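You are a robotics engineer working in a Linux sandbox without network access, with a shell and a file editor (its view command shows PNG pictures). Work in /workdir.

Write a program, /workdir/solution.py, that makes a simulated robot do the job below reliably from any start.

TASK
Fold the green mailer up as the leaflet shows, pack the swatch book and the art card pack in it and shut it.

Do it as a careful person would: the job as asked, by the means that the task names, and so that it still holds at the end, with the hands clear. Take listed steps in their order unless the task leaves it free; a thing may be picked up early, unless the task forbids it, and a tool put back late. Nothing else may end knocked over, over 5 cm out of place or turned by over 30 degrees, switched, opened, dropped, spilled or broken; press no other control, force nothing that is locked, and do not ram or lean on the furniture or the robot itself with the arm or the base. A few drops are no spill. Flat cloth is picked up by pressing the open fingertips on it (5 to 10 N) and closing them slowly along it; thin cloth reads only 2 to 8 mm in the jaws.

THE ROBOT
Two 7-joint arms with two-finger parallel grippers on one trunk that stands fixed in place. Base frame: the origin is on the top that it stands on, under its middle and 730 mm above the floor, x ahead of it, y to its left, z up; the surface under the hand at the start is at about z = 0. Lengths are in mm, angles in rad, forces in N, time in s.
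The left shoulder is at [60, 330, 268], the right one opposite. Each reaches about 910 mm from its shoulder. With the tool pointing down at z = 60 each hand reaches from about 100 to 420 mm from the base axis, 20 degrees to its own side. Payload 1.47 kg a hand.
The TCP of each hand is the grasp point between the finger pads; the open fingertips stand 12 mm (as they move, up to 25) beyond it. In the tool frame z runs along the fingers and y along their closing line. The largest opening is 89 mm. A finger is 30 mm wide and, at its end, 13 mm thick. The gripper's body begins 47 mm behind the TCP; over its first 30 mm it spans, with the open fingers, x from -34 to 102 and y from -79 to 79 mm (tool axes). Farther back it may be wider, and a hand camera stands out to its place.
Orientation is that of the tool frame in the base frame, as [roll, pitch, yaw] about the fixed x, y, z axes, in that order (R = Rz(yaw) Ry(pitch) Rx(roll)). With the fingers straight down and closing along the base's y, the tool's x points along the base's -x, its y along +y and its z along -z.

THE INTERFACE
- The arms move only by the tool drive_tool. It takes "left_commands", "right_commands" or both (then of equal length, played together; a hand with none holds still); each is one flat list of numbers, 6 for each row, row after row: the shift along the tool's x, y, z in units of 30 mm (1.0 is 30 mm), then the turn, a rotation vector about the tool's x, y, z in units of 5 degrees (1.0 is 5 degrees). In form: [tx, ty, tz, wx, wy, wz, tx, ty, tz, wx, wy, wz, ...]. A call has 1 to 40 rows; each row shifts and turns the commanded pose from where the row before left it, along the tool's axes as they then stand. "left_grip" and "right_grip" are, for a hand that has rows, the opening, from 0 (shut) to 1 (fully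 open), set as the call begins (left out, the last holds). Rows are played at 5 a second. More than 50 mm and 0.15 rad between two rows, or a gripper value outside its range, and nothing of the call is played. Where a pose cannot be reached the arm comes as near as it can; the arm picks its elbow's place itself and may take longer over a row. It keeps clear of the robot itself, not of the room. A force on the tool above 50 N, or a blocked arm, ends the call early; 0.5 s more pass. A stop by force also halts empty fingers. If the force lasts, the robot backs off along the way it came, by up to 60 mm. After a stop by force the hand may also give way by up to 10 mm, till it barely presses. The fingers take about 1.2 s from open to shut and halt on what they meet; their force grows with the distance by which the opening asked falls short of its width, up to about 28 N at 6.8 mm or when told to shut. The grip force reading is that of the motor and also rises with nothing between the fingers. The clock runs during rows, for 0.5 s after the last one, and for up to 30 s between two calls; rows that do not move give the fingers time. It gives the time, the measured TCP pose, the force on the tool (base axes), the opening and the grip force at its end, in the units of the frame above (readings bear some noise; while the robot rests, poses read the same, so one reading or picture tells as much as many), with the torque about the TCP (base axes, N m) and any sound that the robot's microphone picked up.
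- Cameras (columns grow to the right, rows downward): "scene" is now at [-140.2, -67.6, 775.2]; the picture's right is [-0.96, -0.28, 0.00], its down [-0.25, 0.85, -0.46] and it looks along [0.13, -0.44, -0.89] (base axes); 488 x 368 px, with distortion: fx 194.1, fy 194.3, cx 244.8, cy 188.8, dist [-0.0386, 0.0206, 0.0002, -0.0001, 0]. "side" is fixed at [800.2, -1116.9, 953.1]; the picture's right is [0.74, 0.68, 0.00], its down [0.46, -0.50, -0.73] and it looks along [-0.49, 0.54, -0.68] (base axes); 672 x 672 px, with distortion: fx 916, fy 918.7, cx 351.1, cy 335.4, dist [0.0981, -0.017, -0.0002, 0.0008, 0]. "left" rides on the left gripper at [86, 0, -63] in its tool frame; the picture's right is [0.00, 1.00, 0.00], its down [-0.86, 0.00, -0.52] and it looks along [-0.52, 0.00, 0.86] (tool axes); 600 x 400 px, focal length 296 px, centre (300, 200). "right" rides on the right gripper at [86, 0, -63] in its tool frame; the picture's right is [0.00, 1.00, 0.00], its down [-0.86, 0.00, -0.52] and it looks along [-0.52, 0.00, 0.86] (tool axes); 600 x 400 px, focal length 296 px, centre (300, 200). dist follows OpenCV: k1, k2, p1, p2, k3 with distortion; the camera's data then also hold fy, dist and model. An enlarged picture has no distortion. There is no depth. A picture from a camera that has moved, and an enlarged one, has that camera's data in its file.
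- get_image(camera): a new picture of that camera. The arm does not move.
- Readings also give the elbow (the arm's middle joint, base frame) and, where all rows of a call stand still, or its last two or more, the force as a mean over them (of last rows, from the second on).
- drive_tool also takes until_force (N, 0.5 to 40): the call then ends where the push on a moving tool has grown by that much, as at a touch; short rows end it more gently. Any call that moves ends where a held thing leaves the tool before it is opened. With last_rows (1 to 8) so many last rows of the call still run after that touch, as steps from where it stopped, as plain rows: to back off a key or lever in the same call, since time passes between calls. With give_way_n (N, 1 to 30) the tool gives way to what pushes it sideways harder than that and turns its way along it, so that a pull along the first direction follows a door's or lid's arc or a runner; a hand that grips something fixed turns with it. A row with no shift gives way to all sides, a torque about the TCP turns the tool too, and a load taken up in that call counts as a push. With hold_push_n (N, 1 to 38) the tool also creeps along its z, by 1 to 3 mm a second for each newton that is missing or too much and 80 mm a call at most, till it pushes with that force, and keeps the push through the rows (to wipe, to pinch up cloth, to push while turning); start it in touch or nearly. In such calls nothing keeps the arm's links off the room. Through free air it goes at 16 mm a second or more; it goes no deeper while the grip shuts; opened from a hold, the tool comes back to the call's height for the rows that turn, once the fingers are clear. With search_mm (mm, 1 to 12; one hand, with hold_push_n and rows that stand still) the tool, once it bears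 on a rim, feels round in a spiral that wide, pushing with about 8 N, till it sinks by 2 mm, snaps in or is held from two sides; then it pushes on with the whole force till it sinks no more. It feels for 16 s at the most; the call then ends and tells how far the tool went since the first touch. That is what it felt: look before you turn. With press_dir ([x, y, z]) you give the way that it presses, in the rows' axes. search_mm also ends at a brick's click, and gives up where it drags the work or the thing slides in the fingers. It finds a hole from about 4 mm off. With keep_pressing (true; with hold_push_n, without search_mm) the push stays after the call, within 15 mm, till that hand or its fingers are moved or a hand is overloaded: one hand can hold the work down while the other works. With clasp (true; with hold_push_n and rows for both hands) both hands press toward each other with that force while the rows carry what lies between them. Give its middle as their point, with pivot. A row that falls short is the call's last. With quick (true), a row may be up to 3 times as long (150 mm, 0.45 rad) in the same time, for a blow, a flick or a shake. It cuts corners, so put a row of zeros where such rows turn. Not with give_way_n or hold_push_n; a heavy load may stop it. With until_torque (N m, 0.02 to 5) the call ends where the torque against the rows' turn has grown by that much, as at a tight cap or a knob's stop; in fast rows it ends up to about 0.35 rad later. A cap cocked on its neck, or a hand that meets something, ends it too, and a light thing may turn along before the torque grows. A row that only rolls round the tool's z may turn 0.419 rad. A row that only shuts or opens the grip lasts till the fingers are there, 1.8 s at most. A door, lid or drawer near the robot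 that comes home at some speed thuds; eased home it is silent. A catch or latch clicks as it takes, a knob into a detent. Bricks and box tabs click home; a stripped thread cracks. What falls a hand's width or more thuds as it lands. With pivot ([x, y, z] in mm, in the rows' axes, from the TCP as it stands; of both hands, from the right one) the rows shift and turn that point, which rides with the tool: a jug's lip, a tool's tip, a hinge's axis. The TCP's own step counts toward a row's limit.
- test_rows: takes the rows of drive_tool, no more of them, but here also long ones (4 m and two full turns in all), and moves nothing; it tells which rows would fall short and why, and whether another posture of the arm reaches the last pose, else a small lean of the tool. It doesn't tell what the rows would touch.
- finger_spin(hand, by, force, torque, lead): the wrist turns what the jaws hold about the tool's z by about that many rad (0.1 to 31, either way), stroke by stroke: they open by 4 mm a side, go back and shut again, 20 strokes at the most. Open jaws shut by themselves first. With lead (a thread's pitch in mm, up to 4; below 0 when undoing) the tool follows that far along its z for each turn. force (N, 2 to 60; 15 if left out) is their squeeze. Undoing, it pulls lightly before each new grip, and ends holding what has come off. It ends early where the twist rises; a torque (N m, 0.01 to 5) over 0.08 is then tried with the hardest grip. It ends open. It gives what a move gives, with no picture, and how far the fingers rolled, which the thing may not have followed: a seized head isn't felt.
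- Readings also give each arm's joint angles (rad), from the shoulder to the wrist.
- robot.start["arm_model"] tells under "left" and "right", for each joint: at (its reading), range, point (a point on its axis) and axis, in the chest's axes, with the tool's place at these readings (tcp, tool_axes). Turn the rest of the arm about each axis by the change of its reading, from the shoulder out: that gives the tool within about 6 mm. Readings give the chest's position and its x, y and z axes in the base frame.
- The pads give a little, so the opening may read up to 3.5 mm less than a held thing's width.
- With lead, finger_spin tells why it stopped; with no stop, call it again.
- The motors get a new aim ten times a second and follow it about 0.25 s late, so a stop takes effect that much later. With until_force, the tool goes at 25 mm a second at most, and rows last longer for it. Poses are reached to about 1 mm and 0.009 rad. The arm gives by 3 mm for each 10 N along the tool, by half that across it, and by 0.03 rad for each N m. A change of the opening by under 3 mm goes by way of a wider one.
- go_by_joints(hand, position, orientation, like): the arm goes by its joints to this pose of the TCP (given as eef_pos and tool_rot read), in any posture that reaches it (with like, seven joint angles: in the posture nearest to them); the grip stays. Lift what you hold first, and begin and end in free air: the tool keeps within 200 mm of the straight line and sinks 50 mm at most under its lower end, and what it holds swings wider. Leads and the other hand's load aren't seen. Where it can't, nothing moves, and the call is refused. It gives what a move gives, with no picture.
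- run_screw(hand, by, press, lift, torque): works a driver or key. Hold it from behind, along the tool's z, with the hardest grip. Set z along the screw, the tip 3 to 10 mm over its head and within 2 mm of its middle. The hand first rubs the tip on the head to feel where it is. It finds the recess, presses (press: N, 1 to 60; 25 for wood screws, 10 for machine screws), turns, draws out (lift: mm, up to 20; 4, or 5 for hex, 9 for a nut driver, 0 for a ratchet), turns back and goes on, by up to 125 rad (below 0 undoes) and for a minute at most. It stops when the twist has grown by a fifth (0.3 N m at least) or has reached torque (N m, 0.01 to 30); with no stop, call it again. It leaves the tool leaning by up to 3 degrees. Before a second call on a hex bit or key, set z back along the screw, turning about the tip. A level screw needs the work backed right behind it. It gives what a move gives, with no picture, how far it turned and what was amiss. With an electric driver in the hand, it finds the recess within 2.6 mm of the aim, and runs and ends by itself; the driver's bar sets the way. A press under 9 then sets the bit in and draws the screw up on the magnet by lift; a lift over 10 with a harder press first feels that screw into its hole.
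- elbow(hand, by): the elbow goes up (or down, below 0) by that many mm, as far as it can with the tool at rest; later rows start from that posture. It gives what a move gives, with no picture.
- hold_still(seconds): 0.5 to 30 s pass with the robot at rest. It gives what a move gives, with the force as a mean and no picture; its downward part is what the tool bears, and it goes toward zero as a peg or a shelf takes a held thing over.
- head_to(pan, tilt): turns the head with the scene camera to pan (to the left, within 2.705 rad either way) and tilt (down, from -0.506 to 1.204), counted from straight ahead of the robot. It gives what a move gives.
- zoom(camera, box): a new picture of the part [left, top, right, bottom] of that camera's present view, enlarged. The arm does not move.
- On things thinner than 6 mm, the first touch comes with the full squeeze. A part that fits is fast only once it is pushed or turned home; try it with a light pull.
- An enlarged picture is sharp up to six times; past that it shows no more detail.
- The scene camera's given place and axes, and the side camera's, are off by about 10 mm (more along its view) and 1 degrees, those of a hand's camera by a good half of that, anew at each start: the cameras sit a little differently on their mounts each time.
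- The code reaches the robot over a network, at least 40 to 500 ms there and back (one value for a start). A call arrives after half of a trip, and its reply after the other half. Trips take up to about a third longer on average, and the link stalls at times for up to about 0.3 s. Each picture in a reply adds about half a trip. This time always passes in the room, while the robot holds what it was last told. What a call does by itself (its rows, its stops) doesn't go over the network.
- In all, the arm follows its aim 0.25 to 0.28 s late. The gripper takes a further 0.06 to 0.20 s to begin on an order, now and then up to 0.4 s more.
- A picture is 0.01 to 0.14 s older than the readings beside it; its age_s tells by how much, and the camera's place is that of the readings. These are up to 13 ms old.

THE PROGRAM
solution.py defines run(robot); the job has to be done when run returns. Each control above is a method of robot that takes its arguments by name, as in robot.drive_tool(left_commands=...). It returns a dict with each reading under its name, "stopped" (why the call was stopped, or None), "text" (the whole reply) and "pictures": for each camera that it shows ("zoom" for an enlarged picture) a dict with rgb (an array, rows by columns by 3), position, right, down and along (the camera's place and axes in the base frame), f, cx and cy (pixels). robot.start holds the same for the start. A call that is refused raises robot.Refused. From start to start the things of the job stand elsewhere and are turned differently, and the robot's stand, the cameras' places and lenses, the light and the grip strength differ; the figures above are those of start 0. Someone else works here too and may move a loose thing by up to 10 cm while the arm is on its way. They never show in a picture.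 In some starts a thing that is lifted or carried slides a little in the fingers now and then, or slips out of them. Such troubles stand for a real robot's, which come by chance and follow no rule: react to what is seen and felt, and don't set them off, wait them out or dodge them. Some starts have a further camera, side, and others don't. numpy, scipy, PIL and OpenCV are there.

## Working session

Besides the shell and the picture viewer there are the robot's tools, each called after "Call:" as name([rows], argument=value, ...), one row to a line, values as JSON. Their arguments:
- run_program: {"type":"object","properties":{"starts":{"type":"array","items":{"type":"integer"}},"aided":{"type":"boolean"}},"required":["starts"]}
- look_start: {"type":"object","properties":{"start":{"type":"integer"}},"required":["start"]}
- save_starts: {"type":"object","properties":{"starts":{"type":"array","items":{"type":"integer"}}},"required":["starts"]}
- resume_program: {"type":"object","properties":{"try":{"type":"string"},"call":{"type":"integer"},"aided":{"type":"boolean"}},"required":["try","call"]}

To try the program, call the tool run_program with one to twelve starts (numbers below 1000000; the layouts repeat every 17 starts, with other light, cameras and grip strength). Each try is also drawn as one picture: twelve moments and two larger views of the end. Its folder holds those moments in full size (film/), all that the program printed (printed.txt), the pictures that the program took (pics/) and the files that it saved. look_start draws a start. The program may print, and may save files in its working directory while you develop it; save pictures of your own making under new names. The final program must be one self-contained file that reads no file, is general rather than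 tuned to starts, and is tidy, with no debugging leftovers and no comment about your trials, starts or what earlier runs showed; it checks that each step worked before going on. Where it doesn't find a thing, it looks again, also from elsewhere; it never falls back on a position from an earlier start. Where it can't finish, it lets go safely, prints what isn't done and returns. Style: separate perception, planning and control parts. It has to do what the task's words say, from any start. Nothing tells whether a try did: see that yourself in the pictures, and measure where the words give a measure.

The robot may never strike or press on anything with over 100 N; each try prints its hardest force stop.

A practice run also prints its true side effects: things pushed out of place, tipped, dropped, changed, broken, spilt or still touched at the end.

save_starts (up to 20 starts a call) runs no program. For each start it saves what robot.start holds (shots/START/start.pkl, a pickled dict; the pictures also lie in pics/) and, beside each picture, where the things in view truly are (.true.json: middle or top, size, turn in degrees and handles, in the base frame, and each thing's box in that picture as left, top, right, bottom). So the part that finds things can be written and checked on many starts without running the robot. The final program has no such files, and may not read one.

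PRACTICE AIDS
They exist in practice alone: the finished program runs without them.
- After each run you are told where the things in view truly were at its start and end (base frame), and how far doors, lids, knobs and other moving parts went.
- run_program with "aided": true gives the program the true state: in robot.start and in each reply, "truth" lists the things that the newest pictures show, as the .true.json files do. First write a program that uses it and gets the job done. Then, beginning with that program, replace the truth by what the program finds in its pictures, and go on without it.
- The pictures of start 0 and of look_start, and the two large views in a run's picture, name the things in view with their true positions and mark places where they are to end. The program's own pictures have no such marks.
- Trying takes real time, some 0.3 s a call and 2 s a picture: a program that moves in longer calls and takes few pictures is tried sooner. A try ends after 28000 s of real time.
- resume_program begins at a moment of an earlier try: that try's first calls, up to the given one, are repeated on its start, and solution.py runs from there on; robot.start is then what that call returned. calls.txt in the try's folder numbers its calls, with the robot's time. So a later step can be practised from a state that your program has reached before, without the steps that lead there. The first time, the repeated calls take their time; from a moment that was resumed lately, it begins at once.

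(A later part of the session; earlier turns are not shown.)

Call:
run_program(starts=[7,2,10,22,0,8], aided=true)

```text
start 7: the program ran to its end; ended at 941 s after 626 calls; force stops 0; side effects: none; picture: runs/083_start7/film.png
truly, at the start (base frame, mm): green mailer middle [214.0, -49.0, 2.0], turned 119.0 degrees; swatch book middle [284.0, -487.0, 9.0], turned -60.0 degrees; green mailer inside top [211.0, -51.0, 3.0], turned 119.0 degrees; art card pack middle [18.0, 129.0, 9.0], turned 39.0 degrees; pan tray leaflet middle [-206.0, -840.0, 393.0], turned -90.0 degrees; green mailer left front ear middle [340.0, -103.0, 2.0], turned to -0.0 degrees (shut 90.0, open 0.0); green mailer front wall middle [287.0, -8.0, 2.0], turned to 0.0 degrees (shut 90.0, open 0.0); green mailer left outer wall middle [272.0, -153.0, 2.0], turned to -0.0 degrees (shut 90.0, open 0.0); green mailer left wall top middle [289.0, -182.0, 2.0], turned to 0.0 degrees (shut 90.0, open 0.0); green mailer left inner wall middle [305.0, -211.0, 2.0], turned to 0.0 degrees (shut 90.0, open 0.0); green mailer right front ear middle [233.0, 86.0, 2.0], turned to -0.0 degrees (shut 90.0, open 0.0)
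truly, at the end (base frame, mm): green mailer middle [156.0, -77.0, 2.0], turned 91.0 degrees; swatch book middle [153.0, -37.0, 12.0], turned 1.0 degrees; green mailer inside top [152.0, -77.0, 3.0], turned 91.0 degrees; art card pack middle [156.0, -115.0, 12.0], turned 1.0 degrees; green mailer tuck flap middle [204.0, -77.0, 116.0], turned to 77.1 degrees (shut 90.0, open 0.0); green mailer left lid wing middle [159.0, -155.0, 81.0], turned to 88.0 degrees (shut 90.0, open 0.0); green mailer lid middle [143.0, -77.0, 97.0], turned to 47.4 degrees (shut 90.0, open 0.0); green mailer left wall top middle [157.0, -162.0, 62.0], turned to 92.3 degrees (shut 90.0, open 0.0); green mailer left front ear middle [189.0, -162.0, 32.0], turned to 89.4 degrees (shut 90.0, open 0.0); green mailer front wall middle [212.0, -77.0, 32.0], turned to 86.2 degrees (shut 90.0, open 0.0); green mailer left outer wall middle [157.0, -166.0, 32.0], turned to 89.5 degrees (shut 90.0, open 0.0); green mailer left inner wall middle [157.0, -159.0, 32.0], turned to 87.1 degrees (shut 90.0, open 0.0); green mailer right lid wing middle [157.0, 1.0, 81.0], turned to 88.0 degrees (shut 90.0, open 0.0); green mailer right wall top middle [155.0, 8.0, 62.0], turned to 91.4 degrees (shut 90.0, open 0.0); green mailer left back ear middle [128.0, -163.0, 30.0], turned to 89.5 degrees (shut 90.0, open 0.0); green mailer right front ear middle [187.0, 8.0, 32.0], turned to 89.4 degrees (shut 90.0, open 0.0)
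truly, parts that move: green mailer left front ear turns from 90 (shut) to 0 (open) degrees: -0 at the start, -4.8 to 171.5 on the way, 89.4 at the end; green mailer front wall turns from 90 (shut) to 0 (open) degrees: 0 at the start, 0 to 138.9 on the way, 86.2 at the end; green mailer left outer wall turns from 90 (shut) to 0 (open) degrees: -0 at the start, -0 to 90.5 on the way, 89.5 at the end; green mailer left wall top turns from 90 (shut) to 0 (open) degrees: 0 at the start, -0.6 to 97.5 on the way, 92.3 at the end; green mailer left inner wall turns from 90 (shut) to 0 (open) degrees: 0 at the start, 0 to 108.6 on the way, 87.1 at the end; green mailer right front ear turns from 90 (shut) to 0 (open) degrees: -0 at the start, -4.8 to 171 on the way, 89.4 at the end; green mailer left lid wing turns from 90 (shut) to 0 (open) degrees: 0 at the start, 0 to 164.7 on the way, 88 at the end; green mailer left back ear turns from 90 (shut) to 0 (open) degrees: 0 at the start, -78.4 to 172 on the way, 89.5 at the end
Trying to shut the lid: the lid panel stands at 49 degrees.
Trying to shut the lid: the lid panel stands at 50 degrees.
Trying to shut the lid: the lid panel stands at 49 degrees.
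Not done: shut the lid; press the lid home.
2349s 626 calls cpu 175

start 2: the program ran to its end; ended at 1074 s after 738 calls; force stops 0; side effects: none; picture: runs/083_start2/film.png
truly, at the start (base frame, mm): green mailer middle [247.0, -350.0, 2.0], turned 86.0 degrees; swatch book middle [134.0, -732.0, 9.0], turned 7.0 degrees; green mailer inside top [243.0, -350.0, 3.0], turned 86.0 degrees; art card pack middle [139.0, -112.0, 9.0], turned 8.0 degrees; green mailer right inner wall middle [259.0, -165.0, 2.0], turned to 0.0 degrees (shut 90.0, open 0.0); green mailer right front ear middle [337.0, -248.0, 2.0], turned to -0.0 degrees (shut 90.0, open 0.0); green mailer right wall top middle [257.0, -198.0, 2.0], turned to 0.0 degrees (shut 90.0, open 0.0); green mailer right outer wall middle [254.0, -232.0, 2.0], turned to -0.0 degrees (shut 90.0, open 0.0); green mailer left inner wall middle [234.0, -536.0, 2.0], turned to 0.0 degrees (shut 90.0, open 0.0); green mailer left wall top middle [236.0, -503.0, 2.0], turned to 0.0 degrees (shut 90.0, open 0.0); green mailer front wall middle [331.0, -356.0, 2.0], turned to 0.0 degrees (shut 90.0, open 0.0); green mailer left back ear middle [156.0, -453.0, 2.0], turned to 0.0 degrees (shut 90.0, open 0.0); green mailer left lid wing middle [73.0, -439.0, 2.0], turned to 0.0 degrees (shut 90.0, open 0.0); green mailer right back ear middle [171.0, -237.0, 2.0], turned to 0.0 degrees (shut 90.0, open 0.0); green mailer left outer wall middle [239.0, -469.0, 2.0], turned to -0.0 degrees (shut 90.0, open 0.0)
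truly, at the end (base frame, mm): green mailer middle [246.0, -78.0, 2.0], turned 90.0 degrees; swatch book middle [243.0, -41.0, 12.0], turned 0.0 degrees; green mailer inside top [242.0, -78.0, 3.0], turned 90.0 degrees; art card pack middle [245.0, -113.0, 12.0], turned -1.0 degrees; green mailer left wall top middle [245.0, -163.0, 62.0], turned to 92.2 degrees (shut 90.0, open 0.0); green mailer lid middle [245.0, -78.0, 60.0], turned to 91.3 degrees (shut 90.0, open 0.0); green mailer left front ear middle [278.0, -163.0, 33.0], turned to 89.4 degrees (shut 90.0, open 0.0); green mailer left lid wing middle [244.0, -155.0, 38.0], turned to 89.0 degrees (shut 90.0, open 0.0); green mailer left outer wall middle [245.0, -166.0, 32.0], turned to 89.5 degrees (shut 90.0, open 0.0); green mailer left inner wall middle [245.0, -159.0, 32.0], turned to 87.2 degrees (shut 90.0, open 0.0); green mailer front wall middle [302.0, -78.0, 32.0], turned to 84.4 degrees (shut 90.0, open 0.0); green mailer tuck flap middle [297.0, -78.0, 31.0], turned to 88.2 degrees (shut 90.0, open 0.0); green mailer left back ear middle [216.0, -163.0, 30.0], turned to 89.5 degrees (shut 90.0, open 0.0); green mailer right wall top middle [246.0, 8.0, 63.0], turned to 84.6 degrees (shut 90.0, open 0.0); green mailer right front ear middle [279.0, 7.0, 33.0], turned to 89.4 degrees (shut 90.0, open 0.0); green mailer back wall middle [192.0, -77.0, 32.0], turned to 91.3 degrees (shut 90.0, open 0.0)
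truly, parts that move: green mailer right inner wall turns from 90 (shut) to 0 (open) degrees: 0 at the start, 0 to 109.7 on the way, 94.7 at the end; green mailer right front ear turns from 90 (shut) to 0 (open) degrees: -0 at the start, -3.7 to 168.7 on the way, 89.4 at the end; green mailer right wall top turns from 90 (shut) to 0 (open) degrees: 0 at the start, -0.1 to 85.3 on the way, 84.6 at the end; green mailer right outer wall turns from 90 (shut) to 0 (open) degrees: -0 at the start, -0 to 90.4 on the way, 89.6 at the end; green mailer left inner wall turns from 90 (shut) to 0 (open) degrees: 0 at the start, 0 to 109.1 on the way, 87.2 at the end; green mailer left wall top turns from 90 (shut) to 0 (open) degrees: 0 at the start, -0.6 to 94.7 on the way, 92.2 at the end; green mailer front wall turns from 90 (shut) to 0 (open) degrees: 0 at the start, 0 to 137.3 on the way, 84.4 at the end; green mailer left back ear turns from 90 (shut) to 0 (open) degrees: 0 at the start, -78.8 to 168.5 on the way, 89.5 at the end
Trying to stand the long walls up: the front panel stands at 26 degrees.
Trying to pack the art card pack: the art card pack is not where it was.
The mailer is folded, packed and shut.
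2595s 738 calls cpu 198

start 10: the program ran to its end; ended at 1155 s after 680 calls; force stops 0; side effects: none; picture: runs/083_start10/film.png
truly, at the start (base frame, mm): green mailer middle [250.0, -441.0, 2.0], turned 83.0 degrees; swatch book middle [116.0, -681.0, 9.0], turned -51.0 degrees; green mailer inside top [246.0, -440.0, 3.0], turned 83.0 degrees; art card pack middle [86.0, -160.0, 9.0], turned -85.0 degrees; green mailer left inner wall middle [228.0, -626.0, 2.0], turned to 0.0 degrees (shut 90.0, open 0.0); green mailer left back ear middle [154.0, -539.0, 2.0], turned to 0.0 degrees (shut 90.0, open 0.0); green mailer left lid wing middle [71.0, -520.0, 2.0], turned to 0.0 degrees (shut 90.0, open 0.0); green mailer left wall top middle [232.0, -593.0, 2.0], turned to 0.0 degrees (shut 90.0, open 0.0); green mailer left outer wall middle [236.0, -559.0, 2.0], turned to -0.0 degrees (shut 90.0, open 0.0); green mailer right inner wall middle [271.0, -256.0, 2.0], turned to 0.0 degrees (shut 90.0, open 0.0); green mailer left front ear middle [319.0, -559.0, 2.0], turned to -0.0 degrees (shut 90.0, open 0.0); green mailer lid middle [83.0, -421.0, 2.0], turned to -0.0 degrees (shut 90.0, open 0.0); green mailer right wall top middle [268.0, -289.0, 2.0], turned to 0.0 degrees (shut 90.0, open 0.0); green mailer back wall middle [166.0, -431.0, 2.0], turned to -0.0 degrees (shut 90.0, open 0.0); green mailer tuck flap middle [5.0, -412.0, 2.0], turned to -0.0 degrees (shut 90.0, open 0.0); green mailer right front ear middle [345.0, -343.0, 2.0], turned to -0.0 degrees (shut 90.0, open 0.0)
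truly, at the end (base frame, mm): green mailer middle [247.0, -77.0, 2.0], turned 90.0 degrees; swatch book middle [243.0, -41.0, 12.0], turned 0.0 degrees; green mailer inside top [243.0, -77.0, 3.0], turned 90.0 degrees; art card pack middle [244.0, -111.0, 12.0], turned -180.0 degrees; green mailer left wall top middle [247.0, -162.0, 62.0], turned to 92.5 degrees (shut 90.0, open 0.0); green mailer lid middle [247.0, -77.0, 60.0], turned to 91.3 degrees (shut 90.0, open 0.0); green mailer left front ear middle [279.0, -162.0, 32.0], turned to 89.5 degrees (shut 90.0, open 0.0); green mailer left lid wing middle [246.0, -154.0, 38.0], turned to 89.0 degrees (shut 90.0, open 0.0); green mailer left outer wall middle [247.0, -165.0, 32.0], turned to 89.6 degrees (shut 90.0, open 0.0); green mailer left inner wall middle [247.0, -158.0, 32.0], turned to 86.8 degrees (shut 90.0, open 0.0); green mailer front wall middle [303.0, -77.0, 32.0], turned to 86.8 degrees (shut 90.0, open 0.0); green mailer tuck flap middle [299.0, -77.0, 31.0], turned to 88.3 degrees (shut 90.0, open 0.0); green mailer left back ear middle [218.0, -162.0, 30.0], turned to 89.5 degrees (shut 90.0, open 0.0); green mailer right wall top middle [247.0, 8.0, 62.0], turned to 92.3 degrees (shut 90.0, open 0.0); green mailer right front ear middle [279.0, 8.0, 32.0], turned to 89.4 degrees (shut 90.0, open 0.0); green mailer back wall middle [194.0, -77.0, 32.0], turned to 91.3 degrees (shut 90.0, open 0.0)
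truly, parts that move: green mailer left inner wall turns from 90 (shut) to 0 (open) degrees: 0 at the start, 0 to 108.8 on the way, 86.8 at the end; green mailer left back ear turns from 90 (shut) to 0 (open) degrees: 0 at the start, -78.8 to 172 on the way, 89.5 at the end; green mailer left lid wing turns from 90 (shut) to 0 (open) degrees: 0 at the start, 0 to 167.3 on the way, 89 at the end; green mailer left wall top turns from 90 (shut) to 0 (open) degrees: 0 at the start, -0.6 to 99.7 on the way, 92.5 at the end; green mailer left outer wall turns from 90 (shut) to 0 (open) degrees: -0 at the start, -0 to 90.4 on the way, 89.6 at the end; green mailer right inner wall turns from 90 (shut) to 0 (open) degrees: 0 at the start, 0 to 109.1 on the way, 87.1 at the end; green mailer left front ear turns from 90 (shut) to 0 (open) degrees: -0 at the start, -3.5 to 171.6 on the way, 89.5 at the end; green mailer lid turns from 90 (shut) to 0 (open) degrees: -0 at the start, -6.4 to 91.3 on the way, 91.3 at the end
The mailer is folded, packed and shut.
2750s 680 calls cpu 191

start 22: the program ran to its end; ended at 1048 s after 670 calls; force stops 0; side effects: none; picture: runs/083_start22/film.png
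truly, at the start (base frame, mm): green mailer middle [178.0, 61.0, 2.0], turned 126.0 degrees; swatch book middle [309.0, 342.0, 9.0], turned -54.0 degrees; green mailer inside top [175.0, 59.0, 3.0], turned 126.0 degrees; art card pack middle [288.0, -306.0, 9.0], turned -143.0 degrees; mailer leaflet middle [491.0, 11.0, 133.0], turned -97.0 degrees; green mailer left inner wall middle [287.0, -89.0, 2.0], turned to 0.0 degrees (shut 90.0, open 0.0); green mailer left wall top middle [268.0, -62.0, 2.0], turned to 0.0 degrees (shut 90.0, open 0.0); green mailer left front ear middle [309.0, 22.0, 2.0], turned to -0.0 degrees (shut 90.0, open 0.0); green mailer front wall middle [246.0, 111.0, 2.0], turned to 0.0 degrees (shut 90.0, open 0.0); green mailer right front ear middle [182.0, 198.0, 2.0], turned to -0.0 degrees (shut 90.0, open 0.0); green mailer left outer wall middle [248.0, -35.0, 2.0], turned to -0.0 degrees (shut 90.0, open 0.0); green mailer left back ear middle [174.0, -75.0, 2.0], turned to 0.0 degrees (shut 90.0, open 0.0); green mailer right outer wall middle [108.0, 158.0, 2.0], turned to -0.0 degrees (shut 90.0, open 0.0); green mailer right wall top middle [88.0, 185.0, 2.0], turned to 0.0 degrees (shut 90.0, open 0.0); green mailer back wall middle [109.0, 12.0, 2.0], turned to -0.0 degrees (shut 90.0, open 0.0); green mailer right inner wall middle [69.0, 212.0, 2.0], turned to 0.0 degrees (shut 90.0, open 0.0)
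truly, at the end (base frame, mm): green mailer middle [245.0, 73.0, 2.0], turned 90.0 degrees; swatch book middle [244.0, 110.0, 12.0], turned -179.0 degrees; green mailer inside top [241.0, 73.0, 3.0], turned 90.0 degrees; art card pack middle [244.0, 38.0, 12.0], turned -178.0 degrees; green mailer right wall top middle [244.0, 158.0, 62.0], turned to 92.3 degrees (shut 90.0, open 0.0); green mailer lid middle [245.0, 73.0, 60.0], turned to 91.3 degrees (shut 90.0, open 0.0); green mailer right front ear middle [276.0, 158.0, 32.0], turned to 89.4 degrees (shut 90.0, open 0.0); green mailer right lid wing middle [244.0, 150.0, 38.0], turned to 89.0 degrees (shut 90.0, open 0.0); green mailer right outer wall middle [244.0, 161.0, 32.0], turned to 89.6 degrees (shut 90.0, open 0.0); green mailer right inner wall middle [244.0, 154.0, 32.0], turned to 87.1 degrees (shut 90.0, open 0.0); green mailer front wall middle [301.0, 73.0, 32.0], turned to 86.8 degrees (shut 90.0, open 0.0); mailer leaflet middle [504.0, 12.0, 133.0], turned -94.0 degrees; green mailer tuck flap middle [296.0, 73.0, 31.0], turned to 88.3 degrees (shut 90.0, open 0.0); green mailer right back ear middle [215.0, 158.0, 30.0], turned to 89.5 degrees (shut 90.0, open 0.0); green mailer left wall top middle [245.0, -12.0, 62.0], turned to 92.7 degrees (shut 90.0, open 0.0); green mailer left front ear middle [277.0, -12.0, 32.0], turned to 89.4 degrees (shut 90.0, open 0.0)
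truly, parts that move: green mailer left inner wall turns from 90 (shut) to 0 (open) degrees: 0 at the start, 0 to 109.2 on the way, 86.6 at the end; green mailer left wall top turns from 90 (shut) to 0 (open) degrees: 0 at the start, -0.1 to 99.9 on the way, 92.7 at the end; green mailer left front ear turns from 90 (shut) to 0 (open) degrees: -0 at the start, -4.2 to 171.9 on the way, 89.4 at the end; green mailer front wall turns from 90 (shut) to 0 (open) degrees: 0 at the start, 0 to 137.4 on the way, 86.8 at the end; green mailer right front ear turns from 90 (shut) to 0 (open) degrees: -0 at the start, -4.2 to 170.1 on the way, 89.4 at the end; green mailer left outer wall turns from 90 (shut) to 0 (open) degrees: -0 at the start, -1.4 to 90.4 on the way, 89.6 at the end; green mailer left back ear turns from 90 (shut) to 0 (open) degrees: 0 at the start, -78.8 to 172 on the way, 89.5 at the end; green mailer right outer wall turns from 90 (shut) to 0 (open) degrees: -0 at the start, -0.1 to 90.4 on the way, 89.6 at the end
The mailer is folded, packed and shut.
2526s 670 calls cpu 184

start 0: the program ran to its end; ended at 1186 s after 734 calls; force stops 0; side effects: none; picture: runs/083_start0/film.png
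truly, at the start (base frame, mm): green mailer middle [239.0, -383.0, 2.0], turned 114.0 degrees; swatch book middle [101.0, -643.0, 9.0], turned -60.0 degrees; green mailer inside top [235.0, -384.0, 3.0], turned 114.0 degrees; art card pack middle [17.0, -121.0, 9.0], turned 112.0 degrees; green mailer left lid wing middle [125.0, -541.0, 2.0], turned to 0.0 degrees (shut 90.0, open 0.0); green mailer tuck flap middle [13.0, -482.0, 2.0], turned to -0.0 degrees (shut 90.0, open 0.0); green mailer left back ear middle [207.0, -516.0, 2.0], turned to 0.0 degrees (shut 90.0, open 0.0); green mailer lid middle [86.0, -450.0, 2.0], turned to -0.0 degrees (shut 90.0, open 0.0); green mailer right front ear middle [271.0, -250.0, 2.0], turned to -0.0 degrees (shut 90.0, open 0.0); green mailer left inner wall middle [314.0, -553.0, 2.0], turned to 0.0 degrees (shut 90.0, open 0.0); green mailer left wall top middle [301.0, -523.0, 2.0], turned to 0.0 degrees (shut 90.0, open 0.0); green mailer left outer wall middle [287.0, -492.0, 2.0], turned to -0.0 degrees (shut 90.0, open 0.0); green mailer back wall middle [161.0, -417.0, 2.0], turned to -0.0 degrees (shut 90.0, open 0.0); green mailer front wall middle [316.0, -349.0, 2.0], turned to 0.0 degrees (shut 90.0, open 0.0); mailer leaflet middle [-201.0, -443.0, 133.0], turned 88.0 degrees; green mailer right inner wall middle [164.0, -213.0, 2.0], turned to 0.0 degrees (shut 90.0, open 0.0)
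truly, at the end (base frame, mm): green mailer middle [252.0, -77.0, 2.0], turned 90.0 degrees; swatch book middle [249.0, -39.0, 12.0], turned 0.0 degrees; green mailer inside top [248.0, -77.0, 3.0], turned 90.0 degrees; art card pack middle [248.0, -110.0, 12.0], turned 180.0 degrees; green mailer left wall top middle [252.0, -162.0, 62.0], turned to 92.5 degrees (shut 90.0, open 0.0); green mailer lid middle [252.0, -77.0, 60.0], turned to 91.2 degrees (shut 90.0, open 0.0); green mailer left front ear middle [284.0, -161.0, 32.0], turned to 89.4 degrees (shut 90.0, open 0.0); green mailer left lid wing middle [251.0, -154.0, 38.0], turned to 89.0 degrees (shut 90.0, open 0.0); green mailer left outer wall middle [252.0, -165.0, 32.0], turned to 89.6 degrees (shut 90.0, open 0.0); green mailer left inner wall middle [252.0, -158.0, 32.0], turned to 86.9 degrees (shut 90.0, open 0.0); green mailer front wall middle [308.0, -76.0, 32.0], turned to 86.8 degrees (shut 90.0, open 0.0); green mailer tuck flap middle [303.0, -76.0, 31.0], turned to 88.3 degrees (shut 90.0, open 0.0); green mailer left back ear middle [223.0, -162.0, 30.0], turned to 89.5 degrees (shut 90.0, open 0.0); green mailer right wall top middle [251.0, 9.0, 62.0], turned to 92.3 degrees (shut 90.0, open 0.0); green mailer right front ear middle [283.0, 9.0, 32.0], turned to 89.4 degrees (shut 90.0, open 0.0); green mailer back wall middle [199.0, -77.0, 32.0], turned to 91.3 degrees (shut 90.0, open 0.0)
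truly, parts that move: green mailer left lid wing turns from 90 (shut) to 0 (open) degrees: 0 at the start, 0 to 164.8 on the way, 89 at the end; green mailer tuck flap turns from 90 (shut) to 0 (open) degrees: -0 at the start, -0 to 138.5 on the way, 88.3 at the end; green mailer left back ear turns from 90 (shut) to 0 (open) degrees: 0 at the start, -78.8 to 172 on the way, 89.5 at the end; green mailer lid turns from 90 (shut) to 0 (open) degrees: -0 at the start, -9.3 to 91.3 on the way, 91.2 at the end; green mailer right front ear turns from 90 (shut) to 0 (open) degrees: -0 at the start, -4.4 to 171.6 on the way, 89.4 at the end; green mailer left inner wall turns from 90 (shut) to 0 (open) degrees: 0 at the start, 0 to 109.3 on the way, 86.9 at the end; green mailer left wall top turns from 90 (shut) to 0 (open) degrees: 0 at the start, -0.6 to 99.5 on the way, 92.5 at the end; green mailer left outer wall turns from 90 (shut) to 0 (open) degrees: -0 at the start, -0 to 90.4 on the way, 89.6 at the end
The mailer is folded, packed and shut.
2782s 734 calls cpu 230

start 8: the program ran to its end; ended at 1257 s after 663 calls; force stops 0; side effects: none; picture: runs/083_start8/film.png
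truly, at the start (base frame, mm): green mailer middle [272.0, -361.0, 2.0], turned 93.0 degrees; swatch book middle [200.0, -623.0, 9.0], turned 134.0 degrees; green mailer inside top [268.0, -362.0, 3.0], turned 93.0 degrees; art card pack middle [161.0, -152.0, 9.0], turned -102.0 degrees; green mailer left lid wing middle [109.0, -468.0, 2.0], turned to 0.0 degrees (shut 90.0, open 0.0); green mailer left inner wall middle [281.0, -547.0, 2.0], turned to 0.0 degrees (shut 90.0, open 0.0); green mailer left back ear middle [194.0, -474.0, 2.0], turned to 0.0 degrees (shut 90.0, open 0.0); green mailer right inner wall middle [264.0, -175.0, 2.0], turned to 0.0 degrees (shut 90.0, open 0.0); green mailer right front ear middle [350.0, -249.0, 2.0], turned to -0.0 degrees (shut 90.0, open 0.0); green mailer left wall top middle [279.0, -514.0, 2.0], turned to 0.0 degrees (shut 90.0, open 0.0); green mailer right wall top middle [265.0, -209.0, 2.0], turned to 0.0 degrees (shut 90.0, open 0.0); green mailer left outer wall middle [278.0, -480.0, 2.0], turned to -0.0 degrees (shut 90.0, open 0.0); green mailer right outer wall middle [267.0, -242.0, 2.0], turned to -0.0 degrees (shut 90.0, open 0.0); green mailer tuck flap middle [26.0, -373.0, 2.0], turned to -0.0 degrees (shut 90.0, open 0.0); green mailer lid middle [105.0, -369.0, 2.0], turned to -0.0 degrees (shut 90.0, open 0.0)
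truly, at the end (base frame, mm): green mailer middle [247.0, -78.0, 2.0], turned 90.0 degrees; swatch book middle [245.0, -41.0, 12.0], turned 180.0 degrees; green mailer inside top [243.0, -78.0, 3.0], turned 90.0 degrees; art card pack middle [245.0, -112.0, 12.0], turned 180.0 degrees; green mailer left wall top middle [247.0, -163.0, 62.0], turned to 92.6 degrees (shut 90.0, open 0.0); green mailer lid middle [246.0, -78.0, 60.0], turned to 91.2 degrees (shut 90.0, open 0.0); green mailer left front ear middle [279.0, -163.0, 32.0], turned to 89.5 degrees (shut 90.0, open 0.0); green mailer left lid wing middle [246.0, -155.0, 38.0], turned to 89.0 degrees (shut 90.0, open 0.0); green mailer left outer wall middle [247.0, -166.0, 32.0], turned to 89.6 degrees (shut 90.0, open 0.0); green mailer left inner wall middle [247.0, -159.0, 32.0], turned to 86.7 degrees (shut 90.0, open 0.0); green mailer front wall middle [302.0, -77.0, 32.0], turned to 86.8 degrees (shut 90.0, open 0.0); green mailer tuck flap middle [298.0, -77.0, 31.0], turned to 88.3 degrees (shut 90.0, open 0.0); green mailer left back ear middle [217.0, -163.0, 30.0], turned to 89.5 degrees (shut 90.0, open 0.0); green mailer right wall top middle [247.0, 8.0, 63.0], turned to 89.7 degrees (shut 90.0, open 0.0); green mailer right front ear middle [278.0, 8.0, 32.0], turned to 89.4 degrees (shut 90.0, open 0.0); green mailer back wall middle [193.0, -78.0, 32.0], turned to 91.3 degrees (shut 90.0, open 0.0)
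truly, parts that move: green mailer left lid wing turns from 90 (shut) to 0 (open) degrees: 0 at the start, 0 to 167.3 on the way, 89 at the end; green mailer left inner wall turns from 90 (shut) to 0 (open) degrees: 0 at the start, 0 to 109 on the way, 86.7 at the end; green mailer left back ear turns from 90 (shut) to 0 (open) degrees: 0 at the start, -78.8 to 172 on the way, 89.5 at the end; green mailer right inner wall turns from 90 (shut) to 0 (open) degrees: 0 at the start, 0 to 108.7 on the way, 89.7 at the end; green mailer right front ear turns from 90 (shut) to 0 (open) degrees: -0 at the start, -4 to 171.8 on the way, 89.4 at the end; green mailer left wall top turns from 90 (shut) to 0 (open) degrees: 0 at the start, -0.6 to 99 on the way, 92.6 at the end; green mailer right wall top turns from 90 (shut) to 0 (open) degrees: 0 at the start, 0 to 98 on the way, 89.7 at the end; green mailer left outer wall turns from 90 (shut) to 0 (open) degrees: -0 at the start, -0 to 90.5 on the way, 89.6 at the end
The mailer is folded, packed and shut.
2842s 663 calls cpu 175
```

```bash
cd /workdir; cp -r src src_083; sh lg 083 120 | grep "runs\|stand the\|ears\|roll\|wing\|tuck\|shut the\|TROUBLE" | grep -v "s11\|s12 .*ears" | sed 's/ \(fe[lr]\|o[lr]\)[0-9]*//g' | cut -c1-105 | awk '!/s1[0-3] .*(ears|raise)/' | head -70; grep "shut the lid" runs/083_start7/log.txt | head -17 | sed 's/shut the lid *//; s/drive//' | cut -c1-100
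```

```text
runs/083_start0
s6 @274 stand the long walls u F34 (257,-122,91) fr70 ba92 ber-40 
s7 @344 fold the left ears in F7 (223,24,52) fr88 ba81 ber-35 bel92 
s9 @397 roll the left side in F32 (214,-28,75) fr88 ba90 ber-34 il86 tl93 
s12 @518 roll the right side in F33 (214,27,105) fr88 il86 tl93 bel89 ba86 ir86 tr93 
s15 @624 fold the tuck flap F7 (223,-29,55) fr87 ir86 tr93 ber89 ba84 il87 tl93 
s16 @645 fold the left wing F4 (223,-29,55) fr87 ir87 tr93 ber90 ba91 il87 tl92 
s17 @659 fold the right wing F4 (222,30,125) fr87 il87 tl92 bel90 wl87 ba91 ir87 tr92 
s18 @689 shut the lid F7 (251,-74,90) tr92 li84 wr89 tu94 ir87 fr87 ber90 tl92 wl89 
runs/083_start10
s6 @216 stand the long walls u F29 (259,-122,91) fr72 ba91 ber-42 
s7 @286 fold the left ears in F8 (224,24,52) fr88 ba81 ber-36 bel94 
s9 @339 roll the left side in F34 (214,-29,75) fr88 ba89 ber-37 il86 tl93 
s12 @463 roll the right side in F29 (215,28,105) fr88 il87 tl93 bel90 ba88 ir86 tr93 
s15 @570 fold the tuck flap F8 (222,-31,55) fr87 ir86 tr93 ber89 ba85 il87 tl93 
s16 @591 fold the left wing F3 (222,-31,55) fr87 ir87 tr93 ber90 ba91 il87 tl92 
s17 @605 fold the right wing F2 (221,31,125) fr87 il87 tl92 bel90 wl87 ba91 ir87 tr92 
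s18 @635 shut the lid F7 (247,-75,90) tr92 li87 wr89 tu92 ir87 fr87 ber90 tl92 ba91 
runs/083_start2
s6 @204 stand the long walls u F40 (265,-119,88) li9 fr28 ba83 ber-40 TROUBLE the front panel stands at 2
s7 @278 stand the long walls u F25 (260,-120,90) li9 fr68 ba83 ber-40 
s8 @315 fold the left ears in F6 (224,24,52) fr88 ba82 ber-34 li9 bel92 
s10 @370 roll the left side in F30 (214,-29,74) fr88 ba83 ber-32 li8 il94 tl85 
s13 @492 roll the right side in F33 (213,28,105) fr88 il94 tl85 bel89 ba85 wl16 li8 ir87 tr93 
s15 @576 pack the art card pack F2 (236,3,91) tl85 il94 wl16 bel89 fr88 ba85 li8 ir87 tr93 TROUBLE the ar
s17 @628 fold the tuck flap F6 (220,-30,55) fr87 ir87 tr93 ber89 ba84 il94 tl85 
s18 @649 fold the left wing F2 (221,-31,55) fr87 ir87 tr92 ber90 ba91 il95 tl85 
s19 @663 fold the right wing F2 (222,31,125) fr86 il95 tl85 bel90 wl85 ba91 ir87 tr92 
s20 @693 shut the lid F8 (244,-75,90) tr92 li86 wr89 tu93 ir87 fr84 ber90 tl85 wl89 
runs/083_start22
s6 @210 stand the long walls u F34 (256,120,88) fr69 ba92 bel-41 
s7 @278 fold the right ears in F7 (226,-27,128) fr88 ba81 bel-35 ber92 
s9 @333 roll the right side in F30 (213,28,105) fr88 ba90 bel-35 ir86 tr93 
s12 @455 roll the left side in F33 (215,-29,75) fr88 ir86 tr93 ber90 ba88 il87 tl93 
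s15 @561 fold the tuck flap F10 (223,29,125) fr87 il87 tl93 bel89 ba85 ir86 tr93 
s16 @582 fold the right wing F8 (222,29,125) fr87 il87 tl92 bel90 ba91 ir86 tr93 
s17 @596 fold the left wing F13 (222,-31,55) fr87 ir87 tr93 ber90 wr86 ba91 il87 tl92 
s18 @626 shut the lid F7 (244,72,90) tl92 li87 wl89 tu92 il87 fr87 tr93 bel90 
runs/083_start7
s6 @128 stand the long walls u F30 (263,-120,90) fr71 ba90 ber-39 
s7 @198 fold the left ears in F7 (225,23,52) fr88 ba80 ber-32 bel92 
s9 @251 roll the left side in F28 (213,-30,75) fr88 ba85 ber-30 il87 tl92 
s12 @374 roll the right side in F36 (214,28,105) fr88 il87 tl92 bel89 ba86 wl9 ir86 tr93 
s15 @479 fold the tuck flap F10 (222,-31,55) fr87 ir86 tr93 ber89 ba84 il87 tl92 
s16 @500 fold the left wing F3 (222,-31,55) fr87 ir87 tr92 ber90 ba91 il88 tl92 
s17 @514 fold the right wing F5 (223,29,125) fr86 il88 tl92 bel90 wl86 ba91 ir87 tr92 
s18 @544 shut the lid F14 (255,-77,90) tu61 wr88 li48 tr92 ir87 wl88 fr86 ber90 tl92 ba91 TROUBLE the lid
s19 @577 shut the lid F2 (206,-76,91) tu77 wr88 li47 tr92 fr86 ir87 wl88 ber90 tl91 TROUBLE the lid 
s20 @603 shut the lid F2 (156,-77,91) tu77 wr88 li47 tr92 fr86 ir87 wl88 tl91 ber90 TROUBLE the lid 
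runs/083_start8
s6 @199 stand the long walls u F34 (258,-119,91) fr73 ba91 ber-44 
s7 @269 fold the left ears in F6 (224,25,52) fr88 ba83 ber-38 bel95 
s9 @322 roll the left side in F31 (214,-30,75) fr88 ba86 ber-35 il89 tl90 
s12 @446 roll the right side in F29 (214,27,105) fr88 il89 tl90 bel89 ba86 wl9 ir86 tr93 
s15 @552 fold the tuck flap F9 (222,-30,55) fr87 ir86 tr93 ber89 ba85 il89 tl90 
s16 @573 fold the left wing F3 (221,-30,55) fr87 ir87 tr93 ber90 ba91 il90 tl90 
s17 @588 fold the right wing F4 (222,32,125) fr87 il90 tl90 bel90 wl92 ba91 ir87 tr93 
s18 @618 shut the lid F7 (246,-76,90) tr93 li86 wr89 tu93 ir87 fr87 ber90 tl90 ba91 
545   l p[291, -24, 51] w3 F[0, 0, -1][0, 0, 0]  
546   l p[291, -24, 51] w44 F[-1, 0, -1][0, -1, 1]  
547   l p[325, -14, 134] w44 F[0, 0, -1][0, 0, 0]  
548  go_by l p[359, 188, 380] w44 F[0, 0, 0][0, 0, 0]  
552  go_by l p[274, 72, 251] w44 F[0, 0, 0][1, 0, 0]  
553   l p[192, -76, 235] w44 F[-1, 0, -1][-1, 0, 0]  
556   l p[192, -76, 235] w44 F[0, 0, 0][1, 0, -1]  
557   l p[189, -76, 191] w44 F[1, -1, 4][-1, -1, 0]  
558   l p[189, -76, 174] w41 F[1, -1, 5][-1, 0, 0]  
559   l p[188, -76, 165] w30 F[2, 0, 3][0, 0, -1]  
560   l p[270, -75, 97] w31 F[-1, 0, 2][0, 0, 1]  
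561   l p[274, -74, 100] w38 F[-1, -1, 2][0, 0, 0]  
562   l p[275, -75, 104] w40 F[0, -1, 1][0, 0, 0]  
563   l p[282, -76, 108] w56 F[-1, -1, 2][0, 1, 0]  
564   l p[287, -76, 112] w66 F[-1, -1, 2][0, 0, 1]  
565   l p[292, -78, 85] w69 F[-6, 2, 12][0, 1, 0]  
566   l p[294, -74, 94] w66 F[1, 1, 2][0, 1, 0]  
```

```bash
cd /workdir && grep -n "stand the long\|^-- \|^== s[567] " runs/083_start2/log.txt | sed -n '/== s5/,/== s7/p' | sed 's/stand the long //; s/drive//; s/^[0-9]*://' | cut -c1-120 | sed -n '14,40p'; echo; grep "stand the long" runs/083_start7/log.txt | sed 's/stand the long //; s/drive//' | sed -n '13,25p' | cut -c1-110; echo; sed -n '/== s17/,/== s18/p' runs/083_start7/log.txt | grep "^--"; for s in 0 10 22 8 2; do grep "shut the lid" runs/083_start$s/log.txt | sed -n '11,16p' | sed 's/.*p\[/[/; s/ F.*\] *$/ &/' | awk '{printf "%s ", $0}' | sed 's/, /,/g; s/  */ /g' | cut -c1-260; echo; done
```

```text
227   l p[-14, -123, 92] w0 F[0, 0, 0][-3, 0, 24]   | ba30
229   l p[221, -103, 84] w0 F[0, 0, 3][-2, -1, 24]   | ba115 li14
231   l p[238, -118, 59] w0 F[-9, 9, 19][-2, 0, 23]   | ba143 ber-10 li11 bel-10
233   l p[241, -118, 56] w0 F[-10, 11, 24][-3, -1, 25]   | ba147 ber-20 li11 bel-20
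235   l p[242, -118, 54] w0 F[-10, 11, 24][-2, 0, 24]   | ba149 ber-27 li11 bel-27
237   l p[243, -118, 52] w0 F[-10, 12, 28][-2, -1, 22]   | ba151 ber-34 li11 bel-34
239   l p[244, -118, 50] w0 F[-9, 11, 28][-3, -1, 23]   | ba154 ber-43 li11 bel-43
241   l p[246, -118, 47] w0 F[-7, 11, 27][-2, 0, 23]   | ba158 ber-58 li10 bel-58
243   l p[247, -118, 43] w0 F[-6, 12, 25][-3, 0, 24]   | ba162 ber-74 li7 bel-74
245   l p[247, -119, 42] w0 F[-9, 14, 31][-2, -1, 23]   | ba163 ber-79 li7 bel-79
247   l p[248, -118, 41] w0 F[-9, 15, 36][-2, -1, 23]   | ba164 ber-79 li7 bel-79
249   l p[168, -95, 74] w0 F[0, -1, 1][-3, -1, 23]   | ba97 ber-40 li9 bel-40
251   l p[264, -99, 272] w0 F[-1, 0, 0][-2, -1, 23]   | ba97 ber-40 li9 bel-40
253   l p[264, -99, 312] w0 F[0, 0, 0][-3, -1, 23]   | ba97 ber-40 li9 bel-40
255  go_by l p[390, -99, 130] w0 F[1, 0, 0][-2, -1, 23]  
256   l p[389, -99, 111] w0 F[-1, 0, 0][-3, 0, 24]   | ber-40 li9
258   l p[392, -98, 52] w0 F[3, 0, 1][-3, 0, 24]   | ba97 ber-40 li9
260   l p[300, -97, 48] w0 F[0, -1, 0][-3, 0, 23]   | ba83 ber-40 li9 bel-40
262   l p[364, -99, 134] w0 F[0, 0, -1][-2, -1, 23]   | ba83 ber-40 li9
264   r p[321, -308, 137] w0 F[0, 0, 0][-1, 0, 0]   | ba83 li9
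266   l p[365, -100, 254] w0 F[1, 0, 1][0, -1, 1]   | ba83 ber-40 li9
268  go_by l p[360, 188, 381] w0 F[0, -1, -1][0, 0, 0]  
269  go_by r p[359, -188, 382] w0 F[-1, 0, 1][0, 0, 1]  
-- e26 observe  s0.96 0.7,-1.6,0.0   6s
== s6 @204 walls u F40 (265,-119,88) li9 fr28 ba83 ber-40 TROUBLE the front panel stands at 26 degrees v67
-- e27 observe  s0.96 0.6,-1.6,0.0   8s
279  go_by r p[321, -308, 151] w0 F[0, 1, 0][1, -1, -1]  

153   l p[-15, -128, 92] w0 F[0, 1, 1][-3, 0, 28]   | ba30
155   l p[222, -104, 85] w0 F[-1, -1, 1][-3, -1, 27]   | ba117 li4
157   l p[235, -121, 58] w0 F[-7, 6, 16][-3, -1, 27]   | ba142 ber-8 bel-8
159   l p[238, -121, 56] w0 F[-7, 6, 21][-2, 0, 27]   | ba146 ber-18 bel-18
161   l p[238, -121, 54] w0 F[-5, 7, 22][-2, -1, 26]   | ba148 ber-24 bel-24
163   l p[240, -121, 52] w0 F[-6, 8, 22][-2, 0, 27]   | ba150 ber-30 bel-30
165   l p[240, -121, 51] w0 F[-6, 8, 25][-2, -1, 26]   | ba152 ber-37 bel-37
167   l p[242, -121, 48] w0 F[-6, 8, 26][-2, -1, 26]   | ba155 ber-47 bel-47
169   l p[243, -121, 45] w0 F[-6, 6, 22][-3, -1, 28]   | ba160 ber-64 bel-64
171   l p[244, -121, 42] w0 F[-4, 6, 23][-3, -1, 27]   | ba162 ber-76 bel-76
173   l p[244, -121, 41] w0 F[-4, 8, 28][-2, 0, 26]   | ba163 ber-78 bel-78
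175   l p[164, -98, 76] w0 F[-1, 0, 0][-2, -1, 27]   | ba95 ber-39 bel-39
177   l p[264, -99, 275] w0 F[-1, 0, 0][-3, 0, 28]   | ba95 ber-39 bel-39

-- e53 observe  s0.89 0.1,-0.4,-0.1   7s
-- e54 confirm  0.2,-0.3,0.1   4s
-- e55 observe  s0.94 0.2,0.1,-0.2   8s
[273,-74,97] w31 F[2,0,3][0,0,1] [274,-75,99] w38 F[-2,-1,2][0,0,0] [277,-75,104] w40 F[0,-1,2][0,1,0] [286,-75,108] w56 F[0,0,2][0,0,0] [289,-76,112] w66 F[-1,0,2][0,1,1] [296,-75,83] w67 F[-1,2,6][0,0,0] 

[272,-76,96] w32 F[0,1,4][-1,1,0] [274,-76,99] w38 F[-1,0,1][0,0,0] [278,-76,104] w40 F[-1,0,2][-1,0,0] [285,-77,108] w56 F[-1,-1,3][1,0,-1] [289,-76,112] w65 F[0,2,1][0,0,1] [294,-76,82] w66 F[-1,2,7][-1,0,0] 

[272,74,96] w32 F[0,0,0][1,-2,4] [274,75,99] w38 F[1,1,0][0,1,2] [276,74,103] w41 F[-1,0,-1][0,0,1] [284,75,108] w56 F[0,0,0][0,1,2] [288,74,112] w67 F[0,0,0][0,-1,2] [295,75,82] w67 F[-1,0,0][-1,-3,6] 

[271,-76,96] w31 F[0,-1,3][0,0,0] [274,-76,99] w37 F[0,0,2][0,0,0] [277,-77,103] w40 F[0,0,2][0,0,0] [285,-78,108] w56 F[-1,0,2][0,0,0] [288,-78,112] w67 F[-1,0,2][1,0,0] [295,-76,82] w67 F[-1,2,6][0,1,0] 

[272,-76,95] w31 F[1,2,3][0,-1,0] [276,-76,99] w43 F[-2,-1,2][0,0,1] [278,-76,103] w41 F[1,-1,2][0,-1,0] [285,-77,108] w56 F[-1,-1,1][-1,1,-1] [288,-76,111] w66 F[-1,1,2][0,0,0] [295,-76,82] w67 F[-1,2,8][0,0,-1] 
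```

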